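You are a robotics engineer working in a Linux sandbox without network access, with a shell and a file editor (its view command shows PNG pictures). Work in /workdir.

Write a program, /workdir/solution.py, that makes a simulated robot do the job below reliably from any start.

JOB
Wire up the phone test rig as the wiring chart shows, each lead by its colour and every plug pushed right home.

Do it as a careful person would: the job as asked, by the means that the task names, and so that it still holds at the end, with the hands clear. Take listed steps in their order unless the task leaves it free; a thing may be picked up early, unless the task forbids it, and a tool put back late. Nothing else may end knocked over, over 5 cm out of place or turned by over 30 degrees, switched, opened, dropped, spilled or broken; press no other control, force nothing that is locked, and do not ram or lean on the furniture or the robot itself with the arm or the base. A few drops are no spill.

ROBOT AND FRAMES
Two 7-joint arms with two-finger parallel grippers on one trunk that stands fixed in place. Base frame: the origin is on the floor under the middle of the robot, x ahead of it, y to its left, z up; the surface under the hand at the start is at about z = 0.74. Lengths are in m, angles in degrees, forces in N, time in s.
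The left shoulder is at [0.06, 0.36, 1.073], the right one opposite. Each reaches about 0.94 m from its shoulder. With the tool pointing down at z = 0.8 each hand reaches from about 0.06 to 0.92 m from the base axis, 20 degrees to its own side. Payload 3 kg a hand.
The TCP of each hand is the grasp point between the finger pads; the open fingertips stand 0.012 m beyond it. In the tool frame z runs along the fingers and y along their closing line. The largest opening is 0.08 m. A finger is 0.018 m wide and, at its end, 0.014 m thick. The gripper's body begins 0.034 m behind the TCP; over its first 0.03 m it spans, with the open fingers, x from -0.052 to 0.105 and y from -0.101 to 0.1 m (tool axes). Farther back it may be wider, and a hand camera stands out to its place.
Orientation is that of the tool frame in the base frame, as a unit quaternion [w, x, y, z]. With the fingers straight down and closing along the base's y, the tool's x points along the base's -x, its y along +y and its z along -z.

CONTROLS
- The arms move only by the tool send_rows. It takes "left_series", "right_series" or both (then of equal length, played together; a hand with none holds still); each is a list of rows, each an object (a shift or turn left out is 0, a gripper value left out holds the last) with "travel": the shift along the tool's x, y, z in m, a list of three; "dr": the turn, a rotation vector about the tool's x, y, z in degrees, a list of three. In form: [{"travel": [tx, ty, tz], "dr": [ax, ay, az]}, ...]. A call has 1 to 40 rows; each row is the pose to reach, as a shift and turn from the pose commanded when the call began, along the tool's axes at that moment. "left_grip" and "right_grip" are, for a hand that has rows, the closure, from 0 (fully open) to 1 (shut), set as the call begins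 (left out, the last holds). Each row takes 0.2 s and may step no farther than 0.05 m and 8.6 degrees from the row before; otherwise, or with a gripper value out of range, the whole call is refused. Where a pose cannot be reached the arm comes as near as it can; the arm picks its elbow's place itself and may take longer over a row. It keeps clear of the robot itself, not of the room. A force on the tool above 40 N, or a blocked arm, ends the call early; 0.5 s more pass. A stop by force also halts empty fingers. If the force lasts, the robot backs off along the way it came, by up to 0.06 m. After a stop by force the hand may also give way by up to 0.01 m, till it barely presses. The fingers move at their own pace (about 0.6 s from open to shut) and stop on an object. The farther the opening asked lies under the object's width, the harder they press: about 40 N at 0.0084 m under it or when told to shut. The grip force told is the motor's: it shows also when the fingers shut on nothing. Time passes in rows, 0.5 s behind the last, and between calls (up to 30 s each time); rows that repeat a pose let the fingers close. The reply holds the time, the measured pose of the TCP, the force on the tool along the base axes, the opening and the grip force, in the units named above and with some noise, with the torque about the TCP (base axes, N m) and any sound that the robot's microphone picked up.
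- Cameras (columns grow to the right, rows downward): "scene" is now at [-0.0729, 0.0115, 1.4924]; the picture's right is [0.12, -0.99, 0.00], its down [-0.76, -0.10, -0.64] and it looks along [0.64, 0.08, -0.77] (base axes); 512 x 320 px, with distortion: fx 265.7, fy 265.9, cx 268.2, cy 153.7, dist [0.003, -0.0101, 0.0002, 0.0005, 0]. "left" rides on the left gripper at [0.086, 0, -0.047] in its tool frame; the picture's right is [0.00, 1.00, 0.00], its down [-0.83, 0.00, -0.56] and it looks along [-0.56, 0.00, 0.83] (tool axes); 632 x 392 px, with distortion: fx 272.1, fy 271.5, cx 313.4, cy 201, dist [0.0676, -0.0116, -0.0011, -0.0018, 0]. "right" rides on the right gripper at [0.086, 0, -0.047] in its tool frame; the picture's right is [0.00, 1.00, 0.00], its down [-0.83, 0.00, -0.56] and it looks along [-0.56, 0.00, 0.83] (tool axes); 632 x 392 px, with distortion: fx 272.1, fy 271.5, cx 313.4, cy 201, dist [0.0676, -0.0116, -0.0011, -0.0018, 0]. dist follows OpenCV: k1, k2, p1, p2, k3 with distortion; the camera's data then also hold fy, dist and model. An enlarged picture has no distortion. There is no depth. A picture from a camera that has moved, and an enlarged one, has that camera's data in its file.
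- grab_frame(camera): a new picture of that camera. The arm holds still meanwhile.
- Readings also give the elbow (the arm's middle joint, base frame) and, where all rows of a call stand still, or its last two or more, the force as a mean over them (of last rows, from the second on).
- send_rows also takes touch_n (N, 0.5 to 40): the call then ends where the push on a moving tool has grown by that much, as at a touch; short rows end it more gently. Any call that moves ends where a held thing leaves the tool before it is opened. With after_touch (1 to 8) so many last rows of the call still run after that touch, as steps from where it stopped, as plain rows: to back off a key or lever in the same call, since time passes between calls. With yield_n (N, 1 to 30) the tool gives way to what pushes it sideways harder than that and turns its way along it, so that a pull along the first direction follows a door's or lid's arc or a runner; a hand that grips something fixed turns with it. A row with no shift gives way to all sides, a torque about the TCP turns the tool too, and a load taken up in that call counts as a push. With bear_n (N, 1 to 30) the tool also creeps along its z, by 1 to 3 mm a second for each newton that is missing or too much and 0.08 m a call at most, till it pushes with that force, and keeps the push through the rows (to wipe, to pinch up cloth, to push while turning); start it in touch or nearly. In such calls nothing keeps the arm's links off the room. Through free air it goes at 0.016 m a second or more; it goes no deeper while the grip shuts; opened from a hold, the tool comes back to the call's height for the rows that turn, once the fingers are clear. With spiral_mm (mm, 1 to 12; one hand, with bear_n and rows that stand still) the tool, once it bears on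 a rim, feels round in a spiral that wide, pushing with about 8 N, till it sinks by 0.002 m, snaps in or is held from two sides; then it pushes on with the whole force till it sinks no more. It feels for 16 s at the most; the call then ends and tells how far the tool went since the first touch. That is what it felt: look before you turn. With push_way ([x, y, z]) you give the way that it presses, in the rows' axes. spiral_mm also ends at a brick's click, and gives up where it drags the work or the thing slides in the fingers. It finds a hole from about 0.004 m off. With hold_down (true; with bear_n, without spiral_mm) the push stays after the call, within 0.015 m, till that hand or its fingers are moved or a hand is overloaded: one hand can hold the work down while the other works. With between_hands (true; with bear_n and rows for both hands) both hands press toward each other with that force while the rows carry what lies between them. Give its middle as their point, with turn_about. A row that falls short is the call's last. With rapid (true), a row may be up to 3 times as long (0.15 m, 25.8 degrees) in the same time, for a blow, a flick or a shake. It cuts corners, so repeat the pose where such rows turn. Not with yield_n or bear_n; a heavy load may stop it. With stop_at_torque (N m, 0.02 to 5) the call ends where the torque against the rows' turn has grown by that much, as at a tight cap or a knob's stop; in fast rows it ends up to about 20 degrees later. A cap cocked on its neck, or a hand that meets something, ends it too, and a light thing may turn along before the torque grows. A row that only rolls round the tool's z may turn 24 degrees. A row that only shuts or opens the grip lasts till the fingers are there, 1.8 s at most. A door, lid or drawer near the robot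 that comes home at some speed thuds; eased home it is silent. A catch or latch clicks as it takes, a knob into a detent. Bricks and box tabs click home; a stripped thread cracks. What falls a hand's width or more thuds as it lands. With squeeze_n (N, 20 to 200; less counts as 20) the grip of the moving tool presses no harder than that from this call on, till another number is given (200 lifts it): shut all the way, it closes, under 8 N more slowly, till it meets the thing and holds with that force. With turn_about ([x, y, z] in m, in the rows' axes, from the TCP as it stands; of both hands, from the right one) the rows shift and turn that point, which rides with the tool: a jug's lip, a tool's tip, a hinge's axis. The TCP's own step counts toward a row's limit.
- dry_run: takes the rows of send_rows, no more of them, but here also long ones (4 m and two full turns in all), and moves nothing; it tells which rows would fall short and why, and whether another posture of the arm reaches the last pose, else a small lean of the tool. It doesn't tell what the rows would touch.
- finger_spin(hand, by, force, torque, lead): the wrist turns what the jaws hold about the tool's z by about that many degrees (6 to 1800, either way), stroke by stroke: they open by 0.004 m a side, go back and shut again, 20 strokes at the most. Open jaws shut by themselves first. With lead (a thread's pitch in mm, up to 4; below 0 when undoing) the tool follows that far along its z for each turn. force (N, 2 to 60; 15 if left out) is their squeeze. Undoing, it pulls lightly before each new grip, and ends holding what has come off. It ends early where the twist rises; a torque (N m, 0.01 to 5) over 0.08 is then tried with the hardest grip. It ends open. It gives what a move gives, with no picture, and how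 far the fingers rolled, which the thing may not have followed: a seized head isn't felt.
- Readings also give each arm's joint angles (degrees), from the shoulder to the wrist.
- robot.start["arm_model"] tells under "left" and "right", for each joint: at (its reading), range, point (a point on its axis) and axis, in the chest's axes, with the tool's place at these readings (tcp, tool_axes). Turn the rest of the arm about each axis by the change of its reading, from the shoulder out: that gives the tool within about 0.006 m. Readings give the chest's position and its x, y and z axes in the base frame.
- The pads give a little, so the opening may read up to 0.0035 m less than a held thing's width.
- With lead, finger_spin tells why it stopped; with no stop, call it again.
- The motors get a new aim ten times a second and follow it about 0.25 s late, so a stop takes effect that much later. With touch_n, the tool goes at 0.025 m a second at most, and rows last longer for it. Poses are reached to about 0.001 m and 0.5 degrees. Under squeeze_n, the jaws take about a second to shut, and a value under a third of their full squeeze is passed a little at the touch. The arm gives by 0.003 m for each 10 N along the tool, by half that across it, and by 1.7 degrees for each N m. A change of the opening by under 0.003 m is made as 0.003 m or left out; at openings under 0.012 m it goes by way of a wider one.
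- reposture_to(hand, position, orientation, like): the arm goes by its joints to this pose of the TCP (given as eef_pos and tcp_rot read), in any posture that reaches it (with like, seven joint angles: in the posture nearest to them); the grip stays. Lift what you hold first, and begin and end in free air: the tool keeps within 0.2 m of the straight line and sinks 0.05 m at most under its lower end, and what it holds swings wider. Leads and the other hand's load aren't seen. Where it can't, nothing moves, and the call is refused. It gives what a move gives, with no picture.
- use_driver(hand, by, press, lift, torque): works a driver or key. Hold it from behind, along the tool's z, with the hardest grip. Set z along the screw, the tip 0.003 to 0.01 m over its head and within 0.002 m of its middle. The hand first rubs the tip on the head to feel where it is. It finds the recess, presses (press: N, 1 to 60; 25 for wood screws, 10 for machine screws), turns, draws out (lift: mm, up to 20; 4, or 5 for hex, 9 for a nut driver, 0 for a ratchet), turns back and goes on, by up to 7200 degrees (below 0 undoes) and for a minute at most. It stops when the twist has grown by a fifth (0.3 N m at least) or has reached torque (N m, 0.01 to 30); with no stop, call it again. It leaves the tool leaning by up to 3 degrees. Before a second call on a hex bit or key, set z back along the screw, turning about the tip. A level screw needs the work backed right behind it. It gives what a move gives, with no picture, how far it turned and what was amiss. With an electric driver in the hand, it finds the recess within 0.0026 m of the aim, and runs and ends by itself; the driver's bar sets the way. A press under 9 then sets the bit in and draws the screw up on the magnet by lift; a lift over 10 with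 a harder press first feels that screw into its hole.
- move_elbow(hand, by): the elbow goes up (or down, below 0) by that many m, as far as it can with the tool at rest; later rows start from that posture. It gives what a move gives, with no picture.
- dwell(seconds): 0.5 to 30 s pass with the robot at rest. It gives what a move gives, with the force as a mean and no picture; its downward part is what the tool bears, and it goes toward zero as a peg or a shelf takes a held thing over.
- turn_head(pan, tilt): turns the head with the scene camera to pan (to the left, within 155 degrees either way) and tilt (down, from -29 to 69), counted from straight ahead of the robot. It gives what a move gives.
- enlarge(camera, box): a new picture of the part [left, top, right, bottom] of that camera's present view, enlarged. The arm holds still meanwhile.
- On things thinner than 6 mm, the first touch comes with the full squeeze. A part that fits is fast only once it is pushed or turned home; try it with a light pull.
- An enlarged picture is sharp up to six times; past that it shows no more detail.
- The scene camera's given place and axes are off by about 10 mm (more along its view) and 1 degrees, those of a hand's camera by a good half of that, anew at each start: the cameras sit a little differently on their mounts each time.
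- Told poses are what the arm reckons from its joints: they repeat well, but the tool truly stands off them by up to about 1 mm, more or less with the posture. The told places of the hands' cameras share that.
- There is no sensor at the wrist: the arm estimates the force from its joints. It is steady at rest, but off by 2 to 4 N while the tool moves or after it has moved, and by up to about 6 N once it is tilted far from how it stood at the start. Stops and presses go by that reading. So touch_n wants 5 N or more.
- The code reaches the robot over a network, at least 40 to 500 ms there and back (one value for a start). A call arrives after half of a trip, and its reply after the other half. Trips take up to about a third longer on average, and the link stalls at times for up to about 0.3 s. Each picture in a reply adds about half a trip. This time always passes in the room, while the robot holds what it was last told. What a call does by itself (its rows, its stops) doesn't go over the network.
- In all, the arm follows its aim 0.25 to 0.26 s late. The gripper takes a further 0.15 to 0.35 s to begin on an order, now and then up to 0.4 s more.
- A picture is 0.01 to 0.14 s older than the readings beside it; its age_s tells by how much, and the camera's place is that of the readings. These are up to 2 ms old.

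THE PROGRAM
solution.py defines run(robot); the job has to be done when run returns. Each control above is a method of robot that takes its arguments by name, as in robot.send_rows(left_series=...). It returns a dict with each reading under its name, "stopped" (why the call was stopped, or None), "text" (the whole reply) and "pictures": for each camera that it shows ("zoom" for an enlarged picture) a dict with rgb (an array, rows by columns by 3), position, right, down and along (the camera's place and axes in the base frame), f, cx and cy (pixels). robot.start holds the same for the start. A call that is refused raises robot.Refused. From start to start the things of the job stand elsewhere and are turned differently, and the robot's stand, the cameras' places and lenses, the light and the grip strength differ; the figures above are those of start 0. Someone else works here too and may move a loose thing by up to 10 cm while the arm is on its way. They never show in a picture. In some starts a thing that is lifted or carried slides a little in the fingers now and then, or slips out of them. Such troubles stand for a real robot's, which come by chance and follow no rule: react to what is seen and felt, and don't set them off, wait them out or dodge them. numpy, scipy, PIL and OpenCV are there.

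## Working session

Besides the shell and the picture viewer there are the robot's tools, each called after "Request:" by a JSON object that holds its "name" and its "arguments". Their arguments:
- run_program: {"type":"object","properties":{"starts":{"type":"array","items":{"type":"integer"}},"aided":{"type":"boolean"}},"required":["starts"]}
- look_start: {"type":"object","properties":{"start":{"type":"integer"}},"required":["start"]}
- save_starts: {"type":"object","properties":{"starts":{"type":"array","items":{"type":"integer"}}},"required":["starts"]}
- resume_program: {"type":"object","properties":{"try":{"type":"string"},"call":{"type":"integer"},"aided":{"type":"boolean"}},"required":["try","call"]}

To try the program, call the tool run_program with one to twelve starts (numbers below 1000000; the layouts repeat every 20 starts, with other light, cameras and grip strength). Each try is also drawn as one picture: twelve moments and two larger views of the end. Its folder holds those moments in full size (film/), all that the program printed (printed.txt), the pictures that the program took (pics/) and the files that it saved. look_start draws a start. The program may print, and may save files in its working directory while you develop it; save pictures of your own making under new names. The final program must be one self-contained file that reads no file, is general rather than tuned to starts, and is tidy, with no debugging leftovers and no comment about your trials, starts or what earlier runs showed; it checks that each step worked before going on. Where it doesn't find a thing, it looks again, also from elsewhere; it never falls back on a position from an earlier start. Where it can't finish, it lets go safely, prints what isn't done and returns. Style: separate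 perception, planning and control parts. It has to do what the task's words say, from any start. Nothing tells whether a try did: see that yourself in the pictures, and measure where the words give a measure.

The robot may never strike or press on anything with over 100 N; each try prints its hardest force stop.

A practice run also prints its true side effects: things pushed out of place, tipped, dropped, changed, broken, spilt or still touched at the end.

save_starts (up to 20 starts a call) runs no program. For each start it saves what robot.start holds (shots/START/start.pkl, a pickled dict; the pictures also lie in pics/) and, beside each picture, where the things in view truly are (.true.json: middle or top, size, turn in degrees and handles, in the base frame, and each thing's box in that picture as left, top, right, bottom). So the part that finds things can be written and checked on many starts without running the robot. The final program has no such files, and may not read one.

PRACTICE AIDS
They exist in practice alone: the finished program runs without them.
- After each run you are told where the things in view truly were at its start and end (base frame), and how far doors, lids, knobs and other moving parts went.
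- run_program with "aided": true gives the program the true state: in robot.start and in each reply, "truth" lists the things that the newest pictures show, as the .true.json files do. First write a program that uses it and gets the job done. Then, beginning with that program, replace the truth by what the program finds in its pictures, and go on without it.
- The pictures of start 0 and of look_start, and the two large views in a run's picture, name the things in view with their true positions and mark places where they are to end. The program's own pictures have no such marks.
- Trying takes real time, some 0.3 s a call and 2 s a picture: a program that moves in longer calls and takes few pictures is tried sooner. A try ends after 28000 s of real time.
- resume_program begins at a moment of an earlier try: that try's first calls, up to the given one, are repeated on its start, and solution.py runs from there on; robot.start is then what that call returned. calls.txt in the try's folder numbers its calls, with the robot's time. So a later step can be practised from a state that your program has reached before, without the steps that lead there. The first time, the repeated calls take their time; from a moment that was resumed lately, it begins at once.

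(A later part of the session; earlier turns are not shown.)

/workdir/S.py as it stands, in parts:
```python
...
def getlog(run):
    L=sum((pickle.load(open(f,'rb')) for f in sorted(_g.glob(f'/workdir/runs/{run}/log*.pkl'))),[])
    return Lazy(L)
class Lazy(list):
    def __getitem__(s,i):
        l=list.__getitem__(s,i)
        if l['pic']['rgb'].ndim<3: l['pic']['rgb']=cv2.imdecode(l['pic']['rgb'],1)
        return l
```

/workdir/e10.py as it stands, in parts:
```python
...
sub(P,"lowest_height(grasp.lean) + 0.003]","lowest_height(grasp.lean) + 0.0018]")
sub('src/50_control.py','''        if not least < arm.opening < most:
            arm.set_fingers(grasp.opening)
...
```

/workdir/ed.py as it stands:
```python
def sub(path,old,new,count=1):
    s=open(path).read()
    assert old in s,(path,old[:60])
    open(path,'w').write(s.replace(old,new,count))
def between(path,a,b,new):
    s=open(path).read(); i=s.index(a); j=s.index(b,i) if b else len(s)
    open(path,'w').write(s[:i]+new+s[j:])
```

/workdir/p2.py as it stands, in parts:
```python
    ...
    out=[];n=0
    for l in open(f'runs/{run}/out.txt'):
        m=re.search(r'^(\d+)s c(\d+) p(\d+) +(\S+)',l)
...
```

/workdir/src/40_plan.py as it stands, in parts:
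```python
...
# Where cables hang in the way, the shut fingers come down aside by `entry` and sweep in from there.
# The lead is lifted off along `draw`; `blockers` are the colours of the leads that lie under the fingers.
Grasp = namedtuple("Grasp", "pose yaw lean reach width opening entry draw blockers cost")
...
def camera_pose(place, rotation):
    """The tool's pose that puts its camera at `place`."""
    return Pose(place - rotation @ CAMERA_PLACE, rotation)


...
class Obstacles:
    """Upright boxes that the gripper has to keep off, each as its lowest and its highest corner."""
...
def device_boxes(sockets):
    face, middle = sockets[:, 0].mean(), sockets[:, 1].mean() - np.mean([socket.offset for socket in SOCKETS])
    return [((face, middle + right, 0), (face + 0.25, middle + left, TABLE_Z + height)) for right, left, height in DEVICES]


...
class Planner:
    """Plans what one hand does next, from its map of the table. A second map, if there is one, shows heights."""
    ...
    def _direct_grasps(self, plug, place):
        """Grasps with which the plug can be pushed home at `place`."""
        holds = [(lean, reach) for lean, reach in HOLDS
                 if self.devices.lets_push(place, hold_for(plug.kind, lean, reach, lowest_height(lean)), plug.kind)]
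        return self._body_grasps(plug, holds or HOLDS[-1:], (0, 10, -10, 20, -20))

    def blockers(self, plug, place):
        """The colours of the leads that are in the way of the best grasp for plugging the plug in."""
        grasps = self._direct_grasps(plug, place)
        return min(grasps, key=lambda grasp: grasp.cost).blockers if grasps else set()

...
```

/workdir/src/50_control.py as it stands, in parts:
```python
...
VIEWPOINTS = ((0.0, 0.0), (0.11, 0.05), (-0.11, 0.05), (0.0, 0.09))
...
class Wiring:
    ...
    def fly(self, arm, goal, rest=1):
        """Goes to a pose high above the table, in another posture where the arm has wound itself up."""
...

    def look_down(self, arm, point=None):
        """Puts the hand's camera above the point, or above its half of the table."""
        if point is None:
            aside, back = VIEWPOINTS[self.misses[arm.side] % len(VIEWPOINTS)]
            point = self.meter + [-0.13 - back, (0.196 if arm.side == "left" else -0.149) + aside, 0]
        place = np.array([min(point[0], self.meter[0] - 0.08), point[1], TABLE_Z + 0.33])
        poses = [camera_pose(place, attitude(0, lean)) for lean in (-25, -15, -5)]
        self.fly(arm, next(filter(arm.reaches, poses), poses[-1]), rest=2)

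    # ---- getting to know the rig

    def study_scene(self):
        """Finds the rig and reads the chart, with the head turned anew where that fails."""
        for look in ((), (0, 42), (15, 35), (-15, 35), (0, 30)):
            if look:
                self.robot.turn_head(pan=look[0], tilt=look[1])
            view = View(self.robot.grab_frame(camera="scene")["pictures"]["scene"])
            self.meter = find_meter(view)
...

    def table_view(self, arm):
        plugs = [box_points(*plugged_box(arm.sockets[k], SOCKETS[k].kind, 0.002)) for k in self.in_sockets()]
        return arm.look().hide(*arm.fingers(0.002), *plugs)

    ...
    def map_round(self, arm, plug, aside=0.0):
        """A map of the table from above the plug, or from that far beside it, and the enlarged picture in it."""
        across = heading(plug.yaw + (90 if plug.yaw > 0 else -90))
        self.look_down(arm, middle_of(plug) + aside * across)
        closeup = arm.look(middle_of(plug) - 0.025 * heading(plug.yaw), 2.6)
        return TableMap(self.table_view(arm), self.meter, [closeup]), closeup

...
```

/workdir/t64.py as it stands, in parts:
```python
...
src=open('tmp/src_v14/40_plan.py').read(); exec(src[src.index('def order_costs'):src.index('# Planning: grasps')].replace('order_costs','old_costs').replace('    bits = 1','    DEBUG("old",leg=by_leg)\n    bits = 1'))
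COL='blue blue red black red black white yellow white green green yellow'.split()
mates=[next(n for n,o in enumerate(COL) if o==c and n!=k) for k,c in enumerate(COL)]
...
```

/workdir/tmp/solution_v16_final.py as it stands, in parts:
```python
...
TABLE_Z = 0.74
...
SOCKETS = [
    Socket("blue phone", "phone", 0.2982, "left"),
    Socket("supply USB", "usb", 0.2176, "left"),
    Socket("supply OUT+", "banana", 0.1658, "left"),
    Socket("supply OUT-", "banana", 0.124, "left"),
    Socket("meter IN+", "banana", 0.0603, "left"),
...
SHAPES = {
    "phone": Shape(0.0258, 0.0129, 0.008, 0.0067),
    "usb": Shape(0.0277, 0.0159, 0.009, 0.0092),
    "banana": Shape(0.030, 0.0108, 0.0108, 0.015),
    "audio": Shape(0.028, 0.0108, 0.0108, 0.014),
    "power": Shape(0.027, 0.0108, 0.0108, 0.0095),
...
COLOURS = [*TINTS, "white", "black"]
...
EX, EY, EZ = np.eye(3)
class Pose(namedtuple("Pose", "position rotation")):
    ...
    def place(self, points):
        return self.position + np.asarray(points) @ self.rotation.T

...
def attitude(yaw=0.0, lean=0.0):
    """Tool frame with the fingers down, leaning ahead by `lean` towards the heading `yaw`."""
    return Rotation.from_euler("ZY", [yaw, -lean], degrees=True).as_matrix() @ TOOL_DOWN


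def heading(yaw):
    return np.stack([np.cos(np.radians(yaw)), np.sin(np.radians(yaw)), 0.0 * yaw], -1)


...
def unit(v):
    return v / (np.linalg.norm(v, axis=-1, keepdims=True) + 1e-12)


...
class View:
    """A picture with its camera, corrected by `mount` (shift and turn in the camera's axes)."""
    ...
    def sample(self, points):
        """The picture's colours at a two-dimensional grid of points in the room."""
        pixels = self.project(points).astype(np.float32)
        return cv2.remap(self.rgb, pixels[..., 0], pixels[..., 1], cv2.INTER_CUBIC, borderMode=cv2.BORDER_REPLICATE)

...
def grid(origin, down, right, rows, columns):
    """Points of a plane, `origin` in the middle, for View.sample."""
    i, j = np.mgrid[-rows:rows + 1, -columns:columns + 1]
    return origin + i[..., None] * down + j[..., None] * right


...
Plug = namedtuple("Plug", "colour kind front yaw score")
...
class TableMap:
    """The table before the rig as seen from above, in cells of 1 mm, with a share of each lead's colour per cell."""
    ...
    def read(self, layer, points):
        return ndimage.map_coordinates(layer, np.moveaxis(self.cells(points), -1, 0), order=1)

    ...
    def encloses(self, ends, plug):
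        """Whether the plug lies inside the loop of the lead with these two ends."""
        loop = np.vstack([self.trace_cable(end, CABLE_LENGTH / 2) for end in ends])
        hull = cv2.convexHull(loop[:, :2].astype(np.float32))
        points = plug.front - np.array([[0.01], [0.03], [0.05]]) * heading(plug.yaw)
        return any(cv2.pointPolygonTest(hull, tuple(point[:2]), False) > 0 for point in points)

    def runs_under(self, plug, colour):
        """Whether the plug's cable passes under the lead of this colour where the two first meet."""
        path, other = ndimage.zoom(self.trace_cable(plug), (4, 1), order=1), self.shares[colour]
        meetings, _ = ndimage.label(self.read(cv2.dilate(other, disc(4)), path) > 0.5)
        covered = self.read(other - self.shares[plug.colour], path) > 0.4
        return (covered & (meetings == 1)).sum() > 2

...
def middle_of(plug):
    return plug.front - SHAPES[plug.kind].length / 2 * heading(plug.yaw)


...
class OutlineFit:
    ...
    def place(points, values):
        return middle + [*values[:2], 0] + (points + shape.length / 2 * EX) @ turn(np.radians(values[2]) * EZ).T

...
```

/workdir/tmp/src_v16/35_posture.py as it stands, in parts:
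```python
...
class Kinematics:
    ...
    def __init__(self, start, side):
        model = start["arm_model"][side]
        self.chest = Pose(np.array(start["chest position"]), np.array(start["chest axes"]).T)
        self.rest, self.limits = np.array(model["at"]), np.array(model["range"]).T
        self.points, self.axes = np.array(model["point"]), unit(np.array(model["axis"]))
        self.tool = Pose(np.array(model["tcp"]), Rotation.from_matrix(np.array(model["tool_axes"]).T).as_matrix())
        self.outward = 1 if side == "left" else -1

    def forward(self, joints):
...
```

View /workdir/runs/052_start124/film.png

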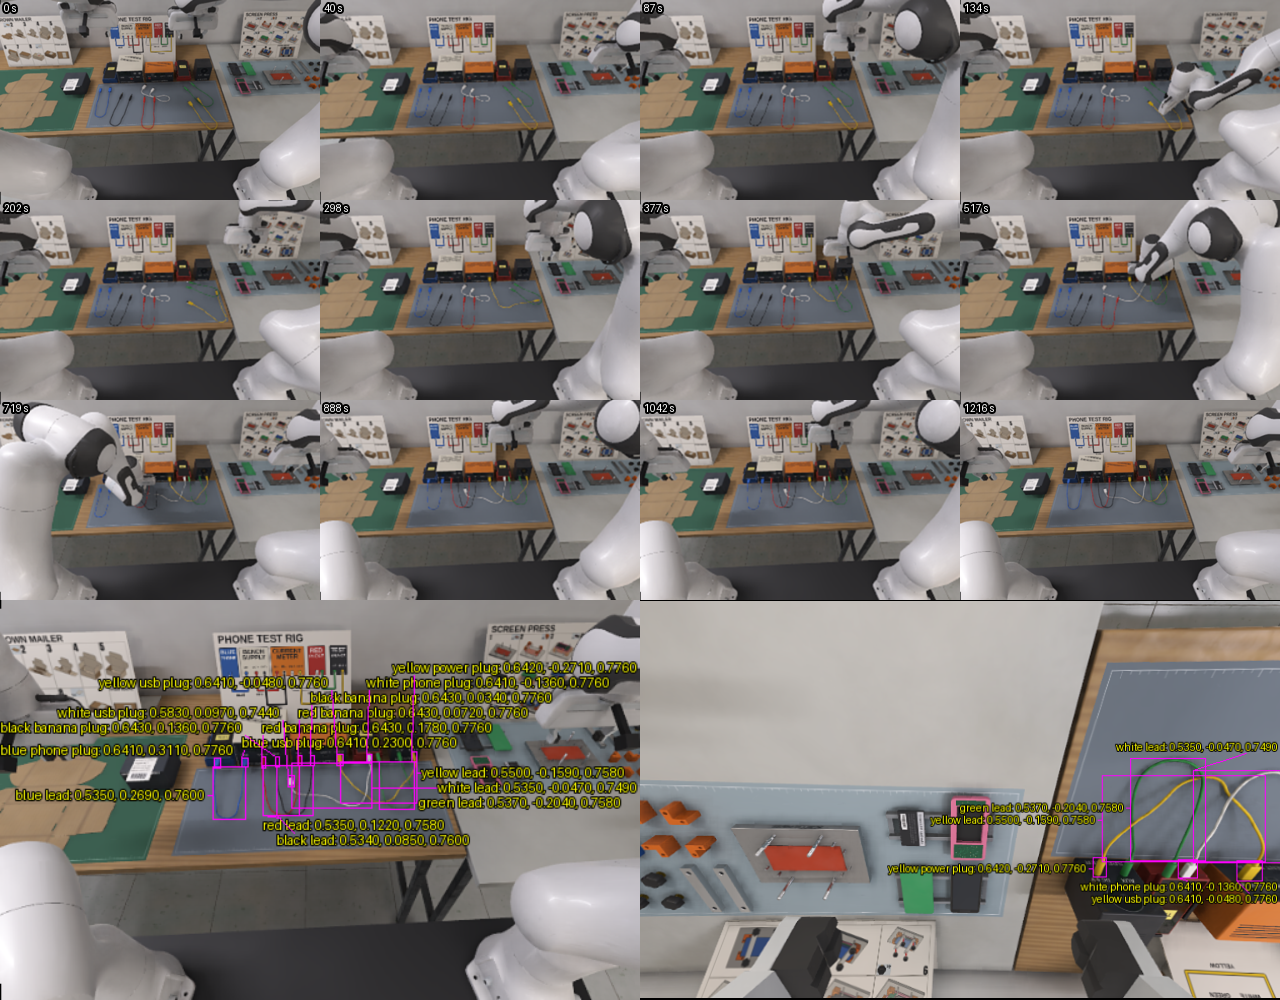

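```bash
cd /workdir && grep -E "survey|costs|colour=white|STEP" runs/052_start124/out.txt | cut -c1-170 | sed -n '1,12p;44,66p'; echo; python3 - <<'E'
import glob,re
# how often is a plug missing in a survey?
for f in sorted(glob.glob('runs/04[024]_*/out.txt')+glob.glob('runs/052_*/out.txt')):
    L=open(f).read().split('\n'); out=[]; loose=None
    for l in L:
        if ' survey ' in l: loose=eval(re.search(r'loose=(\[.*?\])',l)[1])
        if ' costs ' in l:
            c=re.search(r'c=\[(.*?)\]',l)[1].split()
            m=[k for k in range(12) if c[k]!='inf' and k not in loose]
            if m: out.append(l.split()[2]+str(m))
    if out: print(f[5:-8],*out)
E
```

```text
31s c19 p8 plug colour=white q={'phone': 0.5, 'usb': 0.82} at=[0.6267 0.0978] yaw=-28.42 coarse=0.8423
31s c20 p9 plug colour=white q={'phone': 0.81, 'usb': 0.42} at=[0.5996 0.0487] yaw=-29.54 coarse=0.8101
31s c24 p13 survey side=right loose=[6, 7, 8, 9, 10, 11] early=[(9, 11, 1.0), (10, 11, 1.0), (11, 9, 0.25), (11, 10, 0.25)] bulky=[]
66s c45 p25 survey side=left loose=[0, 1, 2, 3, 4, 5, 6, 7, 8, 9, 10, 11] early=[(9, 11, 1.0), (10, 11, 1.0), (11, 9, 0.25), (11, 10, 0.25)] bulky=[([-0.081,  0.433,  0.5
66s c45 p25 costs c=[3.7 3.3 3.2 5.3 3.  3.7 4.8 2.7 4.  5.2 3.7 2.6]
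79s c49 p27 plug colour=white q={'phone': 0.5, 'usb': 0.81} at=[0.6269 0.0977] yaw=-28.79 coarse=0.8446
79s c50 p28 plug colour=white q={'phone': 0.81, 'usb': 0.43} at=[0.5999 0.0488] yaw=-29.28 coarse=0.7991
79s c54 p32 survey side=right loose=[0, 1, 2, 3, 4, 5, 6, 7, 8, 9, 10, 11] early=[(9, 11, 1.0), (10, 11, 1.0), (11, 9, 0.25), (11, 10, 0.25)] bulky=[]
79s c54 p32 costs c=[3.8 3.4 3.2 5.4 3.1 3.8 4.6 2.5 3.9 5.1 3.6 2.4]
87s c57 p34 STEP k=11 shift=[ 0.4171 -0.2866  0.7546] grasp=((24.115), (0.0), (0.084), (0.004), (0.013), (70.0)) entry=None draw=0.008 bl=set() at=[ 0.5111 -0.1995  0.745
117s c67 p36 plug colour=white q={'phone': 0.5, 'usb': 0.81} at=[0.627  0.0966] yaw=-28.86 coarse=0.8283
117s c68 p37 plug colour=white q={'phone': 0.8, 'usb': 0.43} at=[0.6001 0.0477] yaw=-29.19 coarse=0.8007
379s c215 p103 costs c=[2.5 2.1 1.9 4.1 1.8 2.5 3.3 inf 1.1 1.2 1.1 inf]
387s c221 p107 STEP k=10 shift=None grasp=((10.883), (28.0), (0.024), (0.011), (0.02), (8.4)) entry=None draw=0.008 bl=set() at=[ 0.6102 -0.2063  0.7454]
432s c249 p111 plug colour=white q={'phone': 0.5, 'usb': 0.8} at=[0.6268 0.0963] yaw=-28.97 coarse=0.8236
432s c250 p112 plug colour=white q={'phone': 0.81, 'usb': 0.43} at=[0.6    0.0475] yaw=-29.32 coarse=0.8136
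432s c251 p113 survey side=right loose=[0, 1, 2, 3, 4, 5, 6, 8, 9] early=[] bulky=[]
432s c251 p113 costs c=[2.4 2.  1.8 4.  1.7 2.4 3.2 inf 1.1 1.1 inf inf]
437s c254 p115 STEP k=9 shift=None grasp=((5.354), (16.0), (0.018), (0.011), (0.02), (4.8)) entry=None draw=0.008 bl=set() at=[ 0.6004 -0.1624  0.7454]
476s c278 p119 plug colour=white q={'phone': 0.5, 'usb': 0.8} at=[0.6269 0.0965] yaw=-28.33 coarse=0.8272
476s c279 p120 plug colour=white q={'phone': 0.81, 'usb': 0.44} at=[0.5998 0.0477] yaw=-29.19 coarse=0.8125
476s c279 p120 survey side=right loose=[0, 1, 2, 3, 4, 5, 6, 8] early=[] bulky=[]
476s c279 p120 costs c=[2.4 2.  1.8 4.  1.7 2.4 3.2 inf 1.1 inf inf inf]
480s c282 p122 STEP k=8 shift=None grasp=((-28.92), (16.0), (0.018), (0.013), (0.022), (4.8)) entry=None draw=0.008 bl=set() at=[0.6003 0.0484 0.744 ]
525s c304 p126 plug colour=white q={'usb': 0.88} at=[0.6264 0.0973] yaw=-18.25 coarse=0.8455
525s c304 p126 survey side=right loose=[0, 1, 2, 3, 4, 5, 6] early=[(6, 4, 0.32120000000000004), (6, 5, 0.1692)] bulky=[]
525s c304 p126 costs c=[1.9 1.5 1.3 3.5 0.8 1.7 1.2 inf inf inf inf inf]
531s c313 p133 survey side=left loose=[0, 1, 2, 3, 4, 5, 6] early=[(6, 4, 0.32120000000000004), (6, 5, 0.1692)] bulky=[([-0.082,  0.433,  0.566]), ([-0.121,  0.451,  0.56
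531s c313 p133 costs c=[1.8 1.4 1.4 3.4 0.7 1.  1.3 inf inf inf inf inf]
539s c316 p135 STEP k=4 shift=None grasp=((-14.058), (24.0), (0.021), (0.011), (0.02), (7.2)) entry=None draw=0.026 bl=set() at=[0.5279 0.0235 0.7454]
586s c345 p143 survey side=left loose=[0, 1, 2, 3, 5, 6] early=[(6, 4, 0.32120000000000004), (6, 5, 0.1692)] bulky=[([-0.082,  0.434,  0.567]), ([-0.121,  0.452,  0.567])
586s c345 p143 costs c=[1.6 1.2 1.1 3.2 inf 0.4 0.7 inf inf inf inf inf]
592s c348 p145 STEP k=5 shift=None grasp=((-13.615), (16.0), (0.018), (0.011), (0.02), (4.8)) entry=None draw=0.008 bl=set() at=[0.5495 0.1771 0.7454]
637s c376 p152 survey side=left loose=[0, 1, 2, 3, 6] early=[(6, 4, 0.32120000000000004), (6, 5, 0.1692)] bulky=[([-0.082,  0.433,  0.566]), ([-0.121,  0.451,  0.566])]
637s c376 p152 costs c=[1.3 0.8 0.2 0.6 inf inf 0.3 inf inf inf inf inf]

040_start44 p214[0] p215[0] p230[0, 7] p232[0] p233[0]
042_start0 p206[8] p207[8] p209[8] p211[8] p213[8] p215[8] p217[8] p219[8] p221[8] p223[8] p225[8] p227[8] p229[8] p231[8] p233[8] p235[8] p237[8] p239[8] p241[8] p243[8] p245[8] p247[8] p249[8] p251[8] p253[8] p255[8] p257[8]
042_start18 p107[0] p145[10]
044_start14 p136[5] p151[5] p152[5]
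044_start16 p125[7] p138[5]
```

```bash
cd /workdir && cat > e11.py <<'E'
from ed import *
P='src/50_control.py'
between(P,'    def look_down(self, arm, point=None):','    # ---- getting to know the rig','''    def look_down(self, arm, *points):
        """Puts the hand's camera above the first of the points that it reaches, or else above its half of the table."""
        if not points:
            aside, back = VIEWPOINTS[self.misses[arm.side] % len(VIEWPOINTS)]
            points = [self.meter + [-0.13 - back, (0.196 if arm.side == "left" else -0.149) + aside, 0]]
        places = np.array([[min(point[0], self.meter[0] - 0.08), point[1], TABLE_Z + 0.33] for point in points])
        nearer = unit((arm.kinematics.shoulder - places[0]) * [1, 1, 0])
        poses = [camera_pose(place + short * nearer, attitude(0, lean))
                 for short in (0.0, 0.05, 0.1, 0.15) for place in places for lean in (-25, -15, -5)]
        self.fly(arm, next(filter(arm.reaches, poses), poses[2]), rest=2)

''')
sub(P,'''        across = heading(plug.yaw + (90 if plug.yaw > 0 else -90))
        self.look_down(arm, middle_of(plug) + aside * across)
''','''        across = aside * heading(plug.yaw + (90 if plug.yaw > 0 else -90))
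        self.look_down(arm, middle_of(plug) + across, middle_of(plug) - across)
''')
sub('src/35_posture.py','''        self.outward = 1 if side == "left" else -1
''','''        self.shoulder, self.outward = self.chest.place(self.points[0]), 1 if side == "left" else -1
''')
E
python3 e11.py; grep STEP runs/052_start24/out.txt | head -5 | cut -c1-220; cat pv.py | head -30; python3 pv.py 052_start24 b 3 0.7 34 45 56 67 77 33 44 55 66
```

```text
90s c59 p34 STEP k=11 shift=[ 0.4169 -0.2853  0.7546] grasp=((24.023), (0.0), (0.084), (0.004), (0.013), (70.0)) entry=None draw=0.008 bl=set() at=[ 0.5125 -0.199   0.7454]
127s c80 p45 STEP k=11 shift=[ 0.5572 -0.2888  0.7546] grasp=((38.497), (0.0), (0.052), (0.004), (0.013), (38.0)) entry=None draw=0.008 bl=set() at=[ 0.4809 -0.2288  0.7454]
168s c100 p56 STEP k=11 shift=[ 0.4992 -0.318   0.7546] grasp=((4.96), (0.0), (0.06), (0.004), (0.013), (46.0)) entry=None draw=0.008 bl=set() at=[ 0.6096 -0.288   0.7454]
204s c120 p67 STEP k=11 shift=[ 0.4292 -0.3057  0.7546] grasp=((1.731), (0.0), (0.06), (0.004), (0.013), (46.0)) entry=None draw=0.008 bl=set() at=[ 0.5595 -0.3157  0.7454]
238s c137 p76 STEP k=8 shift=None grasp=((-29.197), (16.0), (0.018), (0.013), (0.022), (4.8)) entry=None draw=0.008 bl=set() at=[0.6004 0.0495 0.744 ]
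import sys,glob
from mont import mont
run,out,cols,scale=sys.argv[1],sys.argv[2],int(sys.argv[3]),float(sys.argv[4])
F=[f for f in sorted(glob.glob(f'runs/{run}/pics/*.png'),key=lambda f:int(f.split('/')[-1].split('_')[0])) if '/000_' not in f]
n=[int(a) for a in sys.argv[5:]]
mont([F[i] for i in n],f'tmp/{out}.png',cols,scale,labels=n)
```

View /workdir/tmp/b.png

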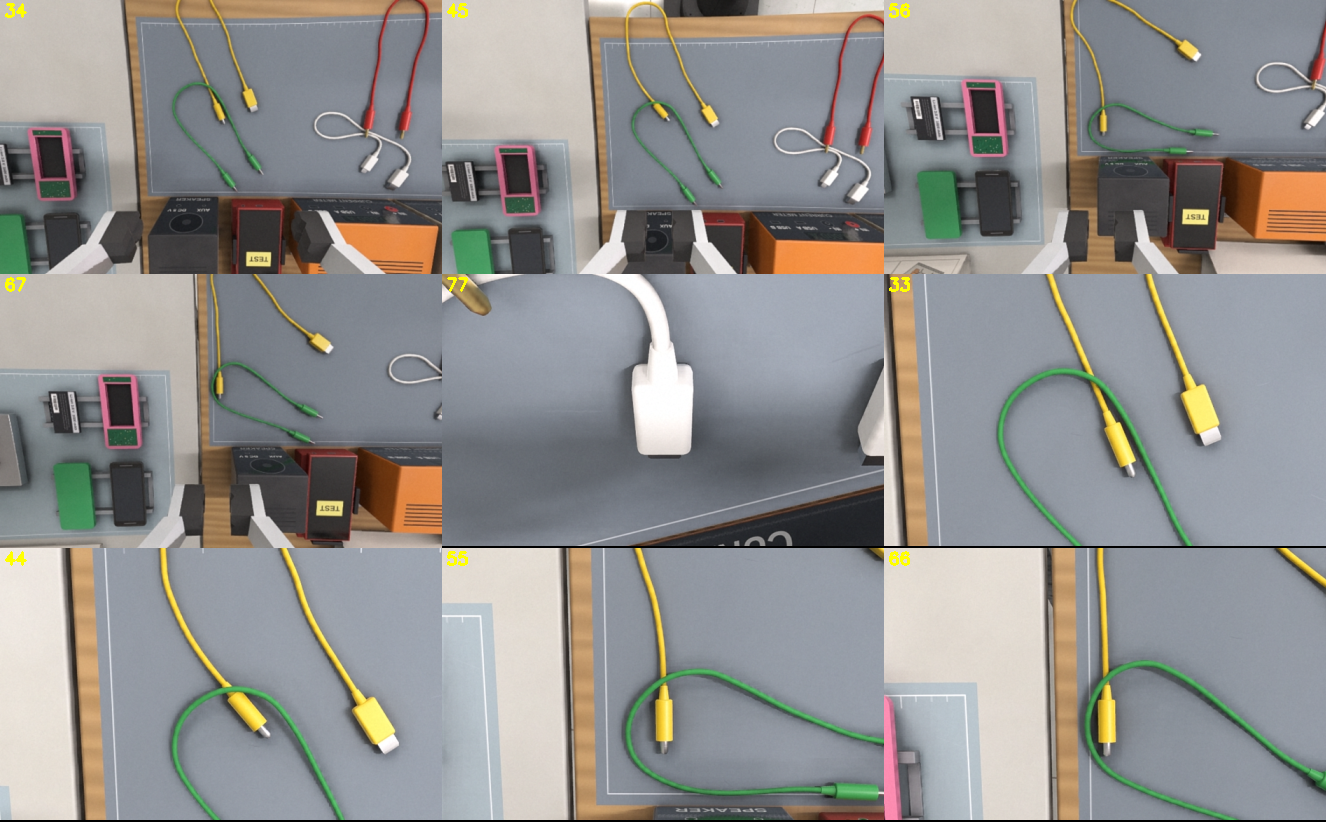

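```bash
cd /workdir && sed -n 28,215p src/30_leads.py
```

```text
class TableMap:
    """The table before the rig as seen from above, in cells of 1 mm, with a share of each lead's colour per cell."""

    STEP, DEPTH, HALF_WIDTH, HEIGHT = 0.001, 0.34, 0.33, TABLE_Z + 0.005

    def __init__(self, view, meter, closeups=()):
        rows, columns = int(self.DEPTH / 2 / self.STEP), int(self.HALF_WIDTH / self.STEP)
        middle = np.array([meter[0] + 0.004 - self.DEPTH / 2, view.position[1], self.HEIGHT])
        self.points = grid(middle, -self.STEP * EX, -self.STEP * EY, rows, columns)
        self.camera, self.rgb, self.seen = view.position, view.sample(self.points), view.shows(self.points)
        for closeup in closeups:
            shown = closeup.shows(self.points, 2) & self.seen
            if shown.any():
                sharp = closeup.sample(self.points)[shown] + 1.0
                self.rgb[shown] = np.clip(sharp * np.median(self.rgb[shown] / sharp, 0), 0, 255)
        before, beside = meter[0] - self.points[..., 0], abs(self.points[..., 1] - meter[1])
        mat = self.seen & (before > 0.03) & (before < 0.25) & (beside < 0.28)
        tint = tint_of(self.rgb)
        tint -= np.median(tint[mat], 0) - np.float32(MAT_TINT)
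        self.bulky = self._dark_patches(tint, mat, (before > 0.008) & (before < 0.265) & (beside > 0.36))
        self.shares = self._colour_shares(tint)
        self.busy, self.on_bench = np.max(list(self.shares.values()), 0) > 0.6, beside < 0.46

    def _dark_patches(self, tint, mat, beside_rig):
        """Boxes on the table round the large black things that stand beside the rig."""
        bright = self.rgb.max(2)
        plain = np.linalg.norm(cv2.blur(tint, (5, 5)), axis=-1) < 0.17
        dark = (bright < 0.52 * np.median(bright[mat])) & plain & self.seen & beside_rig
        labels, _ = ndimage.label(cv2.morphologyEx(dark.astype(np.uint8), cv2.MORPH_OPEN, np.ones((19, 19))))
        patches = [self.points[window][labels[window] == n] for n, window in enumerate(ndimage.find_objects(labels), 1)]
        return [(patch.min(0), patch.max(0)) for patch in patches if len(patch) > 1000]

    def _colour_shares(self, tint):
        raw = {colour: likeness(tint, colour) for colour in TINTS}
        grey = cv2.cvtColor(self.rgb, cv2.COLOR_RGB2GRAY)
        ground = cv2.medianBlur(grey, 41) + 8.0
        coloured = 2 * np.maximum(np.linalg.norm(tint, axis=-1) - 0.2, 0)
        without_glints = cv2.morphologyEx(self.rgb.max(2), cv2.MORPH_OPEN, disc(3))
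        without_lines = cv2.morphologyEx(grey, cv2.MORPH_OPEN, disc(1))
        raw["white"] = np.log((without_lines + 8.0) / ground) / 0.35 - coloured
        raw["black"] = np.log(ground / (without_glints + 8.0)) / 0.65 - coloured
        return {colour: (np.clip(1.5 * share - 0.25, 0, 1) * self.seen).astype(np.float32)
                for colour, share in raw.items()}

    def cells(self, points):
        """Row and column of points in the room."""
        return (self.points[0, 0, :2] - np.asarray(points)[..., :2]) / self.STEP

    def read(self, layer, points):
        return ndimage.map_coordinates(layer, np.moveaxis(self.cells(points), -1, 0), order=1)

    def find_plugs(self, colour, kind):
        """What may be plugs of this colour and kind, the likeliest first."""
        shape, share = SHAPES[kind], self.shares[colour]
        thick = cv2.GaussianBlur(share, (0, 0), 0.004 / self.STEP)
        labels, _ = ndimage.label((thick > 0.45) & self.on_bench)
        template, plugs = plug_template(shape, self.STEP), []
        for number, window in enumerate(ndimage.find_objects(labels), 1):
            blob = self.points[window][labels[window] == number]
            if not 25 < len(blob) < 2500:
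                continue
            reach = int(np.ptp(blob[:, :2], axis=0).max() / 2 / self.STEP) + 3
            for yaw in range(-180, 180, 6):
                ahead, left = heading(yaw), heading(yaw + 90)
                patch = grid(blob.mean(0), -self.STEP * ahead, -self.STEP * left,
                             template.shape[0] // 2 + reach, template.shape[1] // 2 + reach)
                scores = cv2.matchTemplate(self.read(share, patch), template, cv2.TM_CCORR)
                i, j, score = best_match(scores)
                front = blob.mean(0) + (shape.length / 2 - i * self.STEP) * ahead - j * self.STEP * left
                plugs.append(Plug(colour, kind, np.r_[front[:2], TABLE_Z + shape.height / 2], float(yaw), score))
        return [self._weigh_cable(plug) for plug in distinct([plug for plug in plugs if plug.score > 0.4])]

    def _weigh_cable(self, plug):
        """A find is turned round where its cable leaves the other end, and counts for less where it has none."""
        turned = plug._replace(front=plug.front - SHAPES[plug.kind].length * heading(plug.yaw), yaw=wrap(plug.yaw + 180))
        behind, before = (min(len(self.trace_cable(way, 0.06)) / 12, 1.0) for way in (plug, turned))
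        plug, cable = (turned, before) if before > behind + 0.3 else (plug, behind)
        return plug._replace(score=plug.score * (0.6 + 0.4 * cable))

    def _at_height(self, points, heights):
        """The points at these heights that the camera sees in line with the given ones."""
        rays = np.asarray(points) - self.camera
        return self.camera + rays * ((heights - self.camera[2]) / rays[..., 2])[..., None]

    def behind(self, points, width):
        """Which cells a band of this width along the points covers, as the camera sees it."""
        cells = np.rint(self.cells(self._at_height(points, self.HEIGHT))[:, ::-1]).astype(np.int32)
        return cv2.polylines(np.zeros(self.seen.shape, np.uint8), [cells], False, 1, round(width / self.STEP)) > 0

    def trace_cable(self, plug, length=0.14):
        """Points on the map along the plug's cable, from its boot on. It runs on in arcs, also under other cables."""
        own = self.shares[plug.colour]
        likely = cv2.GaussianBlur(np.maximum(own, 0.25 * self.busy.astype(np.float32)), (0, 0), 0.8)
        kinks, bends = np.mgrid[-15:16:3, -6:6.1:0.75].reshape(2, -1, 1)
        yaws, weights = kinks + bends * np.arange(13), np.linspace(0.11, 0.044, 13)
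        path, yaw, sure = [self._at_height(boot_of(plug), self.HEIGHT)], plug.yaw + 180, 1
        while len(path) * TRACE_STEP < length and len(path) < sure + 15:
            arcs = path[-1] + np.cumsum(TRACE_STEP / 2 * heading(yaw + yaws), axis=1)
            scores = self.read(likely, arcs) @ weights
            best = np.argmax(scores - (0.004 * abs(kinks[:, 0]) + 0.012 * abs(bends[:, 0])) * scores.max())
            if scores[best] < 0.1:
                break
            yaw += yaws[best, 2]
            path.append(arcs[best, 1])
            if self.read(own, arcs[best, :3]).mean() > 0.4:
                sure = len(path)
        return np.array(path[:sure])

    def plugged_cable(self, plug):
        """Points along the cable of a plug that is in its socket, through the air and on along the table."""
        path = self.trace_cable(plug, 0.6 * CABLE_LENGTH)
        unseen = path[-1] - TRACE_STEP * np.arange(1, 16 - len(path))[:, None] * EX
        path = np.vstack([path, unseen])
        return self._at_height(path, np.maximum(plug.front[2] - CABLE_DROOP * TRACE_STEP * np.arange(len(path)), self.HEIGHT))

    def loose_cable(self, plug, other=None):
        """Points along the cable of a loose plug. With another map, seen from aside, they have their true heights."""
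        path = self.trace_cable(plug)
        if other is None:
            return path
        heights = TABLE_Z + np.arange(0, 0.05, 0.001)
        fits = [other.read(other.shares[plug.colour], other._at_height(self._at_height(path, height), self.HEIGHT))
                for height in heights]
        fits = ndimage.gaussian_filter(fits, (4, 1.5), mode="nearest") - 3 * heights[:, None]
        return self._at_height(path, heights[fits.argmax(0)])

    def encloses(self, ends, plug):
        """Whether the plug lies inside the loop of the lead with these two ends."""
        loop = np.vstack([self.trace_cable(end, CABLE_LENGTH / 2) for end in ends])
        hull = cv2.convexHull(loop[:, :2].astype(np.float32))
        points = plug.front - np.array([[0.01], [0.03], [0.05]]) * heading(plug.yaw)
        return any(cv2.pointPolygonTest(hull, tuple(point[:2]), False) > 0 for point in points)

    def runs_under(self, plug, colour):
        """Whether the plug's cable passes under the lead of this colour where the two first meet."""
        path, other = ndimage.zoom(self.trace_cable(plug), (4, 1), order=1), self.shares[colour]
        meetings, _ = ndimage.label(self.read(cv2.dilate(other, disc(4)), path) > 0.5)
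        covered = self.read(other - self.shares[plug.colour], path) > 0.4
        return (covered & (meetings == 1)).sum() > 2

    def far_end(self, plug, kind):
        """About where the plug at the other end of this one's cable is, with a score of 0, or None."""
        path = self.trace_cable(plug, CABLE_LENGTH + 0.04)
        if len(path) * TRACE_STEP < 0.25:
            return None
        boot, way = path[-10], unit(path[-10] - path[-14])
        front = boot + (SHAPES[kind].length + BOOT_LENGTH) * way
        return Plug(plug.colour, kind, np.r_[front[:2], TABLE_Z + SHAPES[kind].height / 2], yaw_of(way), 0.0)


def plug_template(shape, step):
    """Weights, round the body's middle and with the tip up, that sum to 1 over a plug with its cable."""
    back, side = np.mgrid[-36:37, -14:15] * step
    side, half = abs(side), shape.length / 2
    body = (abs(back) < half) & (side < shape.width / 2)
    cable = (back >= half) & (back < half + 0.016) & (side < 0.0025)
    around = ~body & (abs(back) < half + 0.004) & (side < shape.width / 2 + 0.004) & ~((back > 0) & (side < 0.004))
    beside = (back > half + 0.002) & (back < half + 0.016) & (side > 0.005) & (side < 0.009)
    before = (back < -half - 0.003) & (back > -half - shape.tip - 0.008) & (side < 0.003)
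    parts = ((body, 0.75), (cable, 0.25), (around, -0.6), (beside, -0.2), (before, -0.15))
    return sum(part * weight / part.sum() for part, weight in parts).astype(np.float32)


def middle_of(plug):
    return plug.front - SHAPES[plug.kind].length / 2 * heading(plug.yaw)


def boot_of(plug):
    """Where the cable leaves the plug."""
    return plug.front - (SHAPES[plug.kind].length + BOOT_LENGTH) * heading(plug.yaw)


def overlaps(plug, other):
    gap = (middle_of(plug) - middle_of(other)) @ turn(np.radians(other.yaw) * EZ)
    return abs(gap[0]) < 0.022 and abs(gap[1]) < 0.009


def distinct(plugs):
    """The best of each group of finds that lie in the same place."""
    kept = []
    for plug in sorted(plugs, key=lambda plug: -plug.score):
        if not any(overlaps(plug, other) for other in kept):
            kept.append(plug)
    return kept
```

```bash
cd /workdir && python3 - <<'E'
import glob,re
for f in sorted(glob.glob('runs/04[024]_*/out.txt')+glob.glob('runs/052_*/out.txt')):
    out={}
    for l in open(f):
        if ' survey ' in l:
            for a,b,c in eval(re.search(r'early=(\[.*?\])',l)[1]):
                if c==1.0: out.setdefault((a,b),l.split()[2])
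    if out: print(f[5:-8],out)
E
python3 p2.py 30 $(ls runs | grep -E "^0[234][0-9]_start(4|24|44|64|84|104)$" | while read r; do [ -f runs/$r/out.txt ] && echo $r; done) | cut -c1-300; cat t58.py
```

```text
040_start150 {(2, 6): 'p25', (2, 8): 'p25', (4, 6): 'p25', (4, 8): 'p25'}
040_start18 {(6, 10): 'p13', (8, 10): 'p13'}
040_start30 {(2, 6): 'p25', (2, 8): 'p25', (4, 6): 'p25', (4, 8): 'p25'}
040_start44 {(9, 11): 'p13', (10, 11): 'p13'}
040_start70 {(2, 6): 'p25', (2, 8): 'p25', (4, 6): 'p25', (4, 8): 'p25'}
042_start0 {(9, 7): 'p13', (10, 7): 'p13'}
042_start10 {(2, 6): 'p25', (2, 8): 'p25', (4, 6): 'p25', (4, 8): 'p25'}
042_start104 {(9, 11): 'p13', (10, 11): 'p13'}
042_start13 {(2, 6): 'p25', (4, 6): 'p25'}
042_start18 {(6, 10): 'p13', (8, 10): 'p13'}
042_start3 {(6, 9): 'p13', (8, 9): 'p13'}
042_start5 {(3, 1): 'p25', (5, 1): 'p25'}
042_start9 {(9, 7): 'p13', (10, 7): 'p13'}
044_start0 {(9, 7): 'p13', (10, 7): 'p13'}
044_start14 {(9, 7): 'p13', (10, 7): 'p13'}
044_start19 {(9, 11): 'p13', (10, 11): 'p13'}
044_start60 {(9, 7): 'p13', (10, 7): 'p13'}
052_start10 {(2, 6): 'p25', (2, 8): 'p25', (4, 6): 'p25', (4, 8): 'p25', (6, 4): 'p45', (8, 4): 'p45'}
052_start104 {(9, 11): 'p13', (10, 11): 'p13'}
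052_start124 {(9, 11): 'p13', (10, 11): 'p13'}
052_start24 {(9, 11): 'p13', (10, 11): 'p13'}
052_start64 {(9, 11): 'p13', (10, 11): 'p13'}
start44  S11(p34,r84,c70) S11(p43,r52,c46) 8 6 11(c70,p71) 7 S10(p86,r71,c86) 10 9~20 5 4 1 0 2 3!NOSTEP[151] 3!NOSTEP[155] 3!NOSTEP[159] 3!NOSTEP[163] 3!NOSTEP[167] 3!NOSTEP[171] 3!NOSTEP[175] 3!NOSTEP[179] 3!NOSTEP[183] 3!NOSTEP[187] 3!NOSTEP[191] 3!NOSTEP[195] 3!NOSTEP[199] 3!NOSTEP[203] 3!NOSTEP
start44  S3(p4,r10,c16) 3 8!slip[24] S8~20(p30,r61,c63)POP 8!bad[41] 8 | 976s
start64 POP | 1379s
start44  S11(p34,r84,c70) S11(p45,r52,c38) 8 S11(p66,r52,c38) 6 5 S4~0(p100,r15,c63) 2 1 S3(p127,r12,c67) 0 3 4 7 11 S10(p178,r26,c56) 10 9~16 | 930s
start84  S11(p34,r84,c70) S11(p45,r52,c38) S11(p56,r60,c46) 7 11(c60,p77) S10(p86,r135,c124) 10 9 8 6 5 S4(p138,r87,c70) 4 2(c140,p157) 3 1 0 | 1094s
start44  S11(p34,r84,c70) S11(p45,r52,c38)LIMIT S11(p56,r60,c46) 7 S11(p77,r100,c97)!grip[77] 11 S10(p96,r26,c56) 9 10~12 8 6 5 S4(p150,r87,c70) 4 S2(p169,r111,c100) 3 1 0 2 0 7 0 | 1122s
start104  S11(p34,r84,c70) S11(p45,r52,c38) S11(p56,r52,c38) 7 11 S10(p86,r26,c56) 10 9 8 6 4 5 2 3 1 0 | 924s
import re,glob,numpy as np
R=[]
for f in sorted(glob.glob('runs/0[1234]*/out.txt')):
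    run=f.split('/')[1]
    if int(run[:3])<19 or int(run[:3]) in(22,25,35,36): continue
    cur=None;n=0
    for l in open(f):
        m=re.search(r'^(\d+)s c(\d+) p(\d+) +(\S+)',l)
        if not m: continue
        if m[4]=='STEP':
            n+=1; g=[float(x) for x in re.findall(r'\((-?[\d.]+)\)',l)]; cur=None
            if g and n<24: cur=dict(run=run,p=int(m[3]),k=int(re.search(r'k=(\d+)',l)[1]),shift='shift=None' not in l,g=g,bl=re.search(r'bl=(set\(\)|\{.*?\})',l)[1],sw='entry=[' in l,out=''); R.append(cur)
        elif cur and m[4]=='MISHAP': cur['out']+=l.split('what=the')[1].strip()[-22:]+';'
        elif cur and m[4]=='hooked': cur['out']+='^'
        elif cur and m[4]=='>>' and 'pop' in l: cur['out']+='POP'
print(len(R))
for name,sel in (('direct free',lambda r:not r['shift'] and r['bl']=='set()' and not r['sw']),('direct sweep',lambda r:not r['shift'] and r['bl']=='set()' and r['sw']),('direct blocked',lambda r:not r['shift'] and r['bl']!='set()'),
   ('body shift',lambda r:r['shift'] and r['g'][3]>0.005),('near cable',lambda r:r['shift'] and r['g'][3]<0.005 and r['g'][2]<=0.065),('far cable',lambda r:r['shift'] and r['g'][3]<0.005 and r['g'][2]>0.065 and not r['sw']),('far cable sweep',lambda r:r['shift'] and r['g'][3]<0.005 and r['g'][2]>0.065 and r['sw'])):
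    X=[r for r in R if sel(r)]; print(name,len(X),'trouble',sum(bool(r['out']) for r in X))
for r in R:
    if r['bl']!='set()' and not r['shift']: print(r['run'],f"{r['p']},{r['k']}",r['g'][5],r['bl'],r['sw'],r['out'])
```

```bash
cd /workdir && cat t64.py | head -40; cat > t74.py <<'E'
from S import *
import sys,re
COL='blue blue red black red black white yellow white green green yellow'.split()
MATES=[next(n for n,o in enumerate(COL) if o==c and n!=k) for k,c in enumerate(COL)]
ims=[]
for run,p in [a.split(':') for a in sys.argv[1:]]:
    p=int(p); L=getlog(run); i=p
    while list.__getitem__(L,i)['tag']!='table_view': i-=1
    l=L[i]; meter=l['sockets'].mean(0)-np.mean([s.offset for s in SOCKETS])*EY
    v=View(l['pic'],l['mount']); cl=[View(L[j]['pic'],l['mount']) for j in range(i+1,p+1)]
    T=TableMap(v,meter,cl); plugs=[]
    for line in open(f'runs/{run}/out.txt'):
        m=re.search(r' p(\d+) plug colour=(\w+) q=(\{.*\}) at=\[(.*?)\] yaw=(\S+)',line)
        if m and i<int(m[1])<=p:
            q=eval(m[3]); k=max(q,key=q.get)
            if q[k]>0.55: plugs.append(Plug(m[2],k,np.r_[[float(x) for x in m[4].split()],TABLE_Z+SHAPES[k].height/2],float(m[5]),q[k]))
    for c in COLOURS:
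        ends=[a for a in plugs if a.colour==c]
        for o in plugs:
            if len(ends)==2 and o.colour!=c and T.encloses(ends,o):
                P=Planner(T,Obstacles(device_boxes(l['sockets'])),Obstacles(device_boxes(l['sockets'])),None,[],[])
                k=next(n for n in range(12) if COL[n]==o.colour and SOCKETS[n].kind==o.kind)
                g=P._direct_grasps(o,l['sockets'][k])
                print(run,c,'encloses',o.colour,o.kind,'under',T.runs_under(o,c),'blockers',P.blockers(o,l['sockets'][k]),round(min(x.cost for x in g)) if g else None)
                im=v.sample(grid(np.r_[meter[0]-0.13,o.front[1],TABLE_Z+0.004],-0.001*EX,-0.001*EY,150,130)).copy(); cv2.putText(im,run[4:],(2,14),0,0.5,(255,255,0),1); ims.append(im)
while len(ims)%5: ims.append(ims[0]*0)
cv2.imwrite('tmp/b.png',np.vstack([np.hstack(ims[i:i+5]) for i in range(0,len(ims),5)])[:,:,::-1])
E
python3 t74.py 042_start0:13 042_start3:13 052_start24:13 042_start5:25 042_start9:13 052_start10:13 042_start13:25 044_start14:13 042_start18:13 044_start19:13 052_start104:13 052_start124:13 052_start64:13 040_start44:13; python3 p2.py 30 044_start0 042_start3 042_start5 042_start9 042_start13 044_start14 042_start18 044_start19 | cut -c1-200
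```

```text
from S import *
src=open('tmp/src_v14/40_plan.py').read(); exec(src[src.index('def order_costs'):src.index('# Planning: grasps')].replace('order_costs','old_costs').replace('    bits = 1','    DEBUG("old",leg=by_leg)\n    bits = 1'))
COL='blue blue red black red black white yellow white green green yellow'.split()
mates=[next(n for n,o in enumerate(COL) if o==c and n!=k) for k,c in enumerate(COL)]
def order(f,d,loose):
    plugged=set(); side='left'; out=[]
    while len(plugged)<12:
        c=f(d['sockets'],mates,loose,plugged,*([{}] if f is order_costs else []),side,d['early']); k=int(np.argmin(c)); out.append(k); plugged.add(k); side=SOCKETS[k].hand
    return out
def tell(o,d):
    M=DBG['matrices']; s=[]; tot=0
    for i,n in enumerate(o):
        h=[(k,(M['arch'] if mates[k] in o[:i] else M['leg'])[k,n],'a' if mates[k] in o[:i] else 'm' if mates[k]==n else 'l') for k in o[:i]]+[(k,d['early'][n,k],'e') for k in o[i+1:]]
        tot+=sum(v for _,v,_ in h); h=[f'{t}{k}:{v:.1f}' for k,v,t in h if v>0.15]; s.append(f'{n}'+(f"({','.join(h)})" if h else ''))
    return f'{tot:.2f} '+' '.join(s)
last=None
for d in pickle.load(open('tmp/firsts.pkl','rb')):
    loose={k:Plug(*p) for k,p in d['loose'].items()}; a,b=order(old_costs,d,loose),order(order_costs,d,loose)
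    if (d['lay'],a,b)==last: continue
    last=(d['lay'],a,b); O,N=DBG['old']['leg'],DBG['matrices']['leg']; print(d['lay'],tell(b,d),[f'{k}:{O[k,m]:.1f}>{N[k,m]:.1f}'+'*'*(b.index(k)<b.index(m)) for k,m in enumerate(mates) if abs(O[k,m]-N[k,m])>0.3])
042_start0 green encloses yellow usb under True blockers set() 23
042_start3 white encloses green audio under False blockers {'white'} 128
052_start24 green encloses yellow power under True blockers {'green'} 164
042_start5 black encloses blue usb under False blockers set() 23
042_start9 green encloses yellow usb under False blockers {'green'} 128
044_start14 green encloses yellow usb under False blockers {'green'} 128
042_start18 white encloses green audio under False blockers {'white'} 98
044_start19 green encloses yellow power under False blockers {'green'} 210
052_start104 green encloses yellow power under True blockers {'green'} 174
052_start124 green encloses yellow power under True blockers {'green'} 166
052_start64 green encloses yellow power under True blockers {'green'} 162
040_start44 green encloses yellow power under True blockers {'green'} 172
start0  4 5 2 3 1 S0(p67,r72,c63) 0 S11(p85,r76,c68)!grip[85] S11(p96,r84,c70) 11 8 6~0 7 10 9~12 | 828s
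start3  2 4 5~24 3 1 0 11 S9(p90,r53,c38) 9 6 7 10~0 8 | 803s
start5  0 S1(p37,r15,c41) 4 5 2 3 1 6 10 9 8 11(c54,p124) 7~8 | 710s
start9  5 2 4 3 1 0 S11(p79,r68,c56) 11 7(c126,p100) S10(p109,r26,c44)LIMIT!grip[110] 10 S9(p127,r47,c34) 9 8 6 | 780s
start13  11 S6(p44,r53,c38) 6 10 9 8 7~16 4~4 5 2 3 S1(p132,r58,c47) 1 S0(p145,r77,c66) 0 | 973s
start14  4 5 2 3 1 0 11 8 7 10~0 6 9~8 5 5 | 781s
start18  S10(p34,r15,c60) 6 8 11(c70,p62) 7 S10(p77,r69,c54) 5 3 1 0 2 4~20 S10~0(p141,r15,c60) 9 10 | 906s
start19  1 S0(p37,r61,c50) 0 4 5 2 3 S11(p89,r60,c46) 10 6 9 11 8 7 | 769s
```

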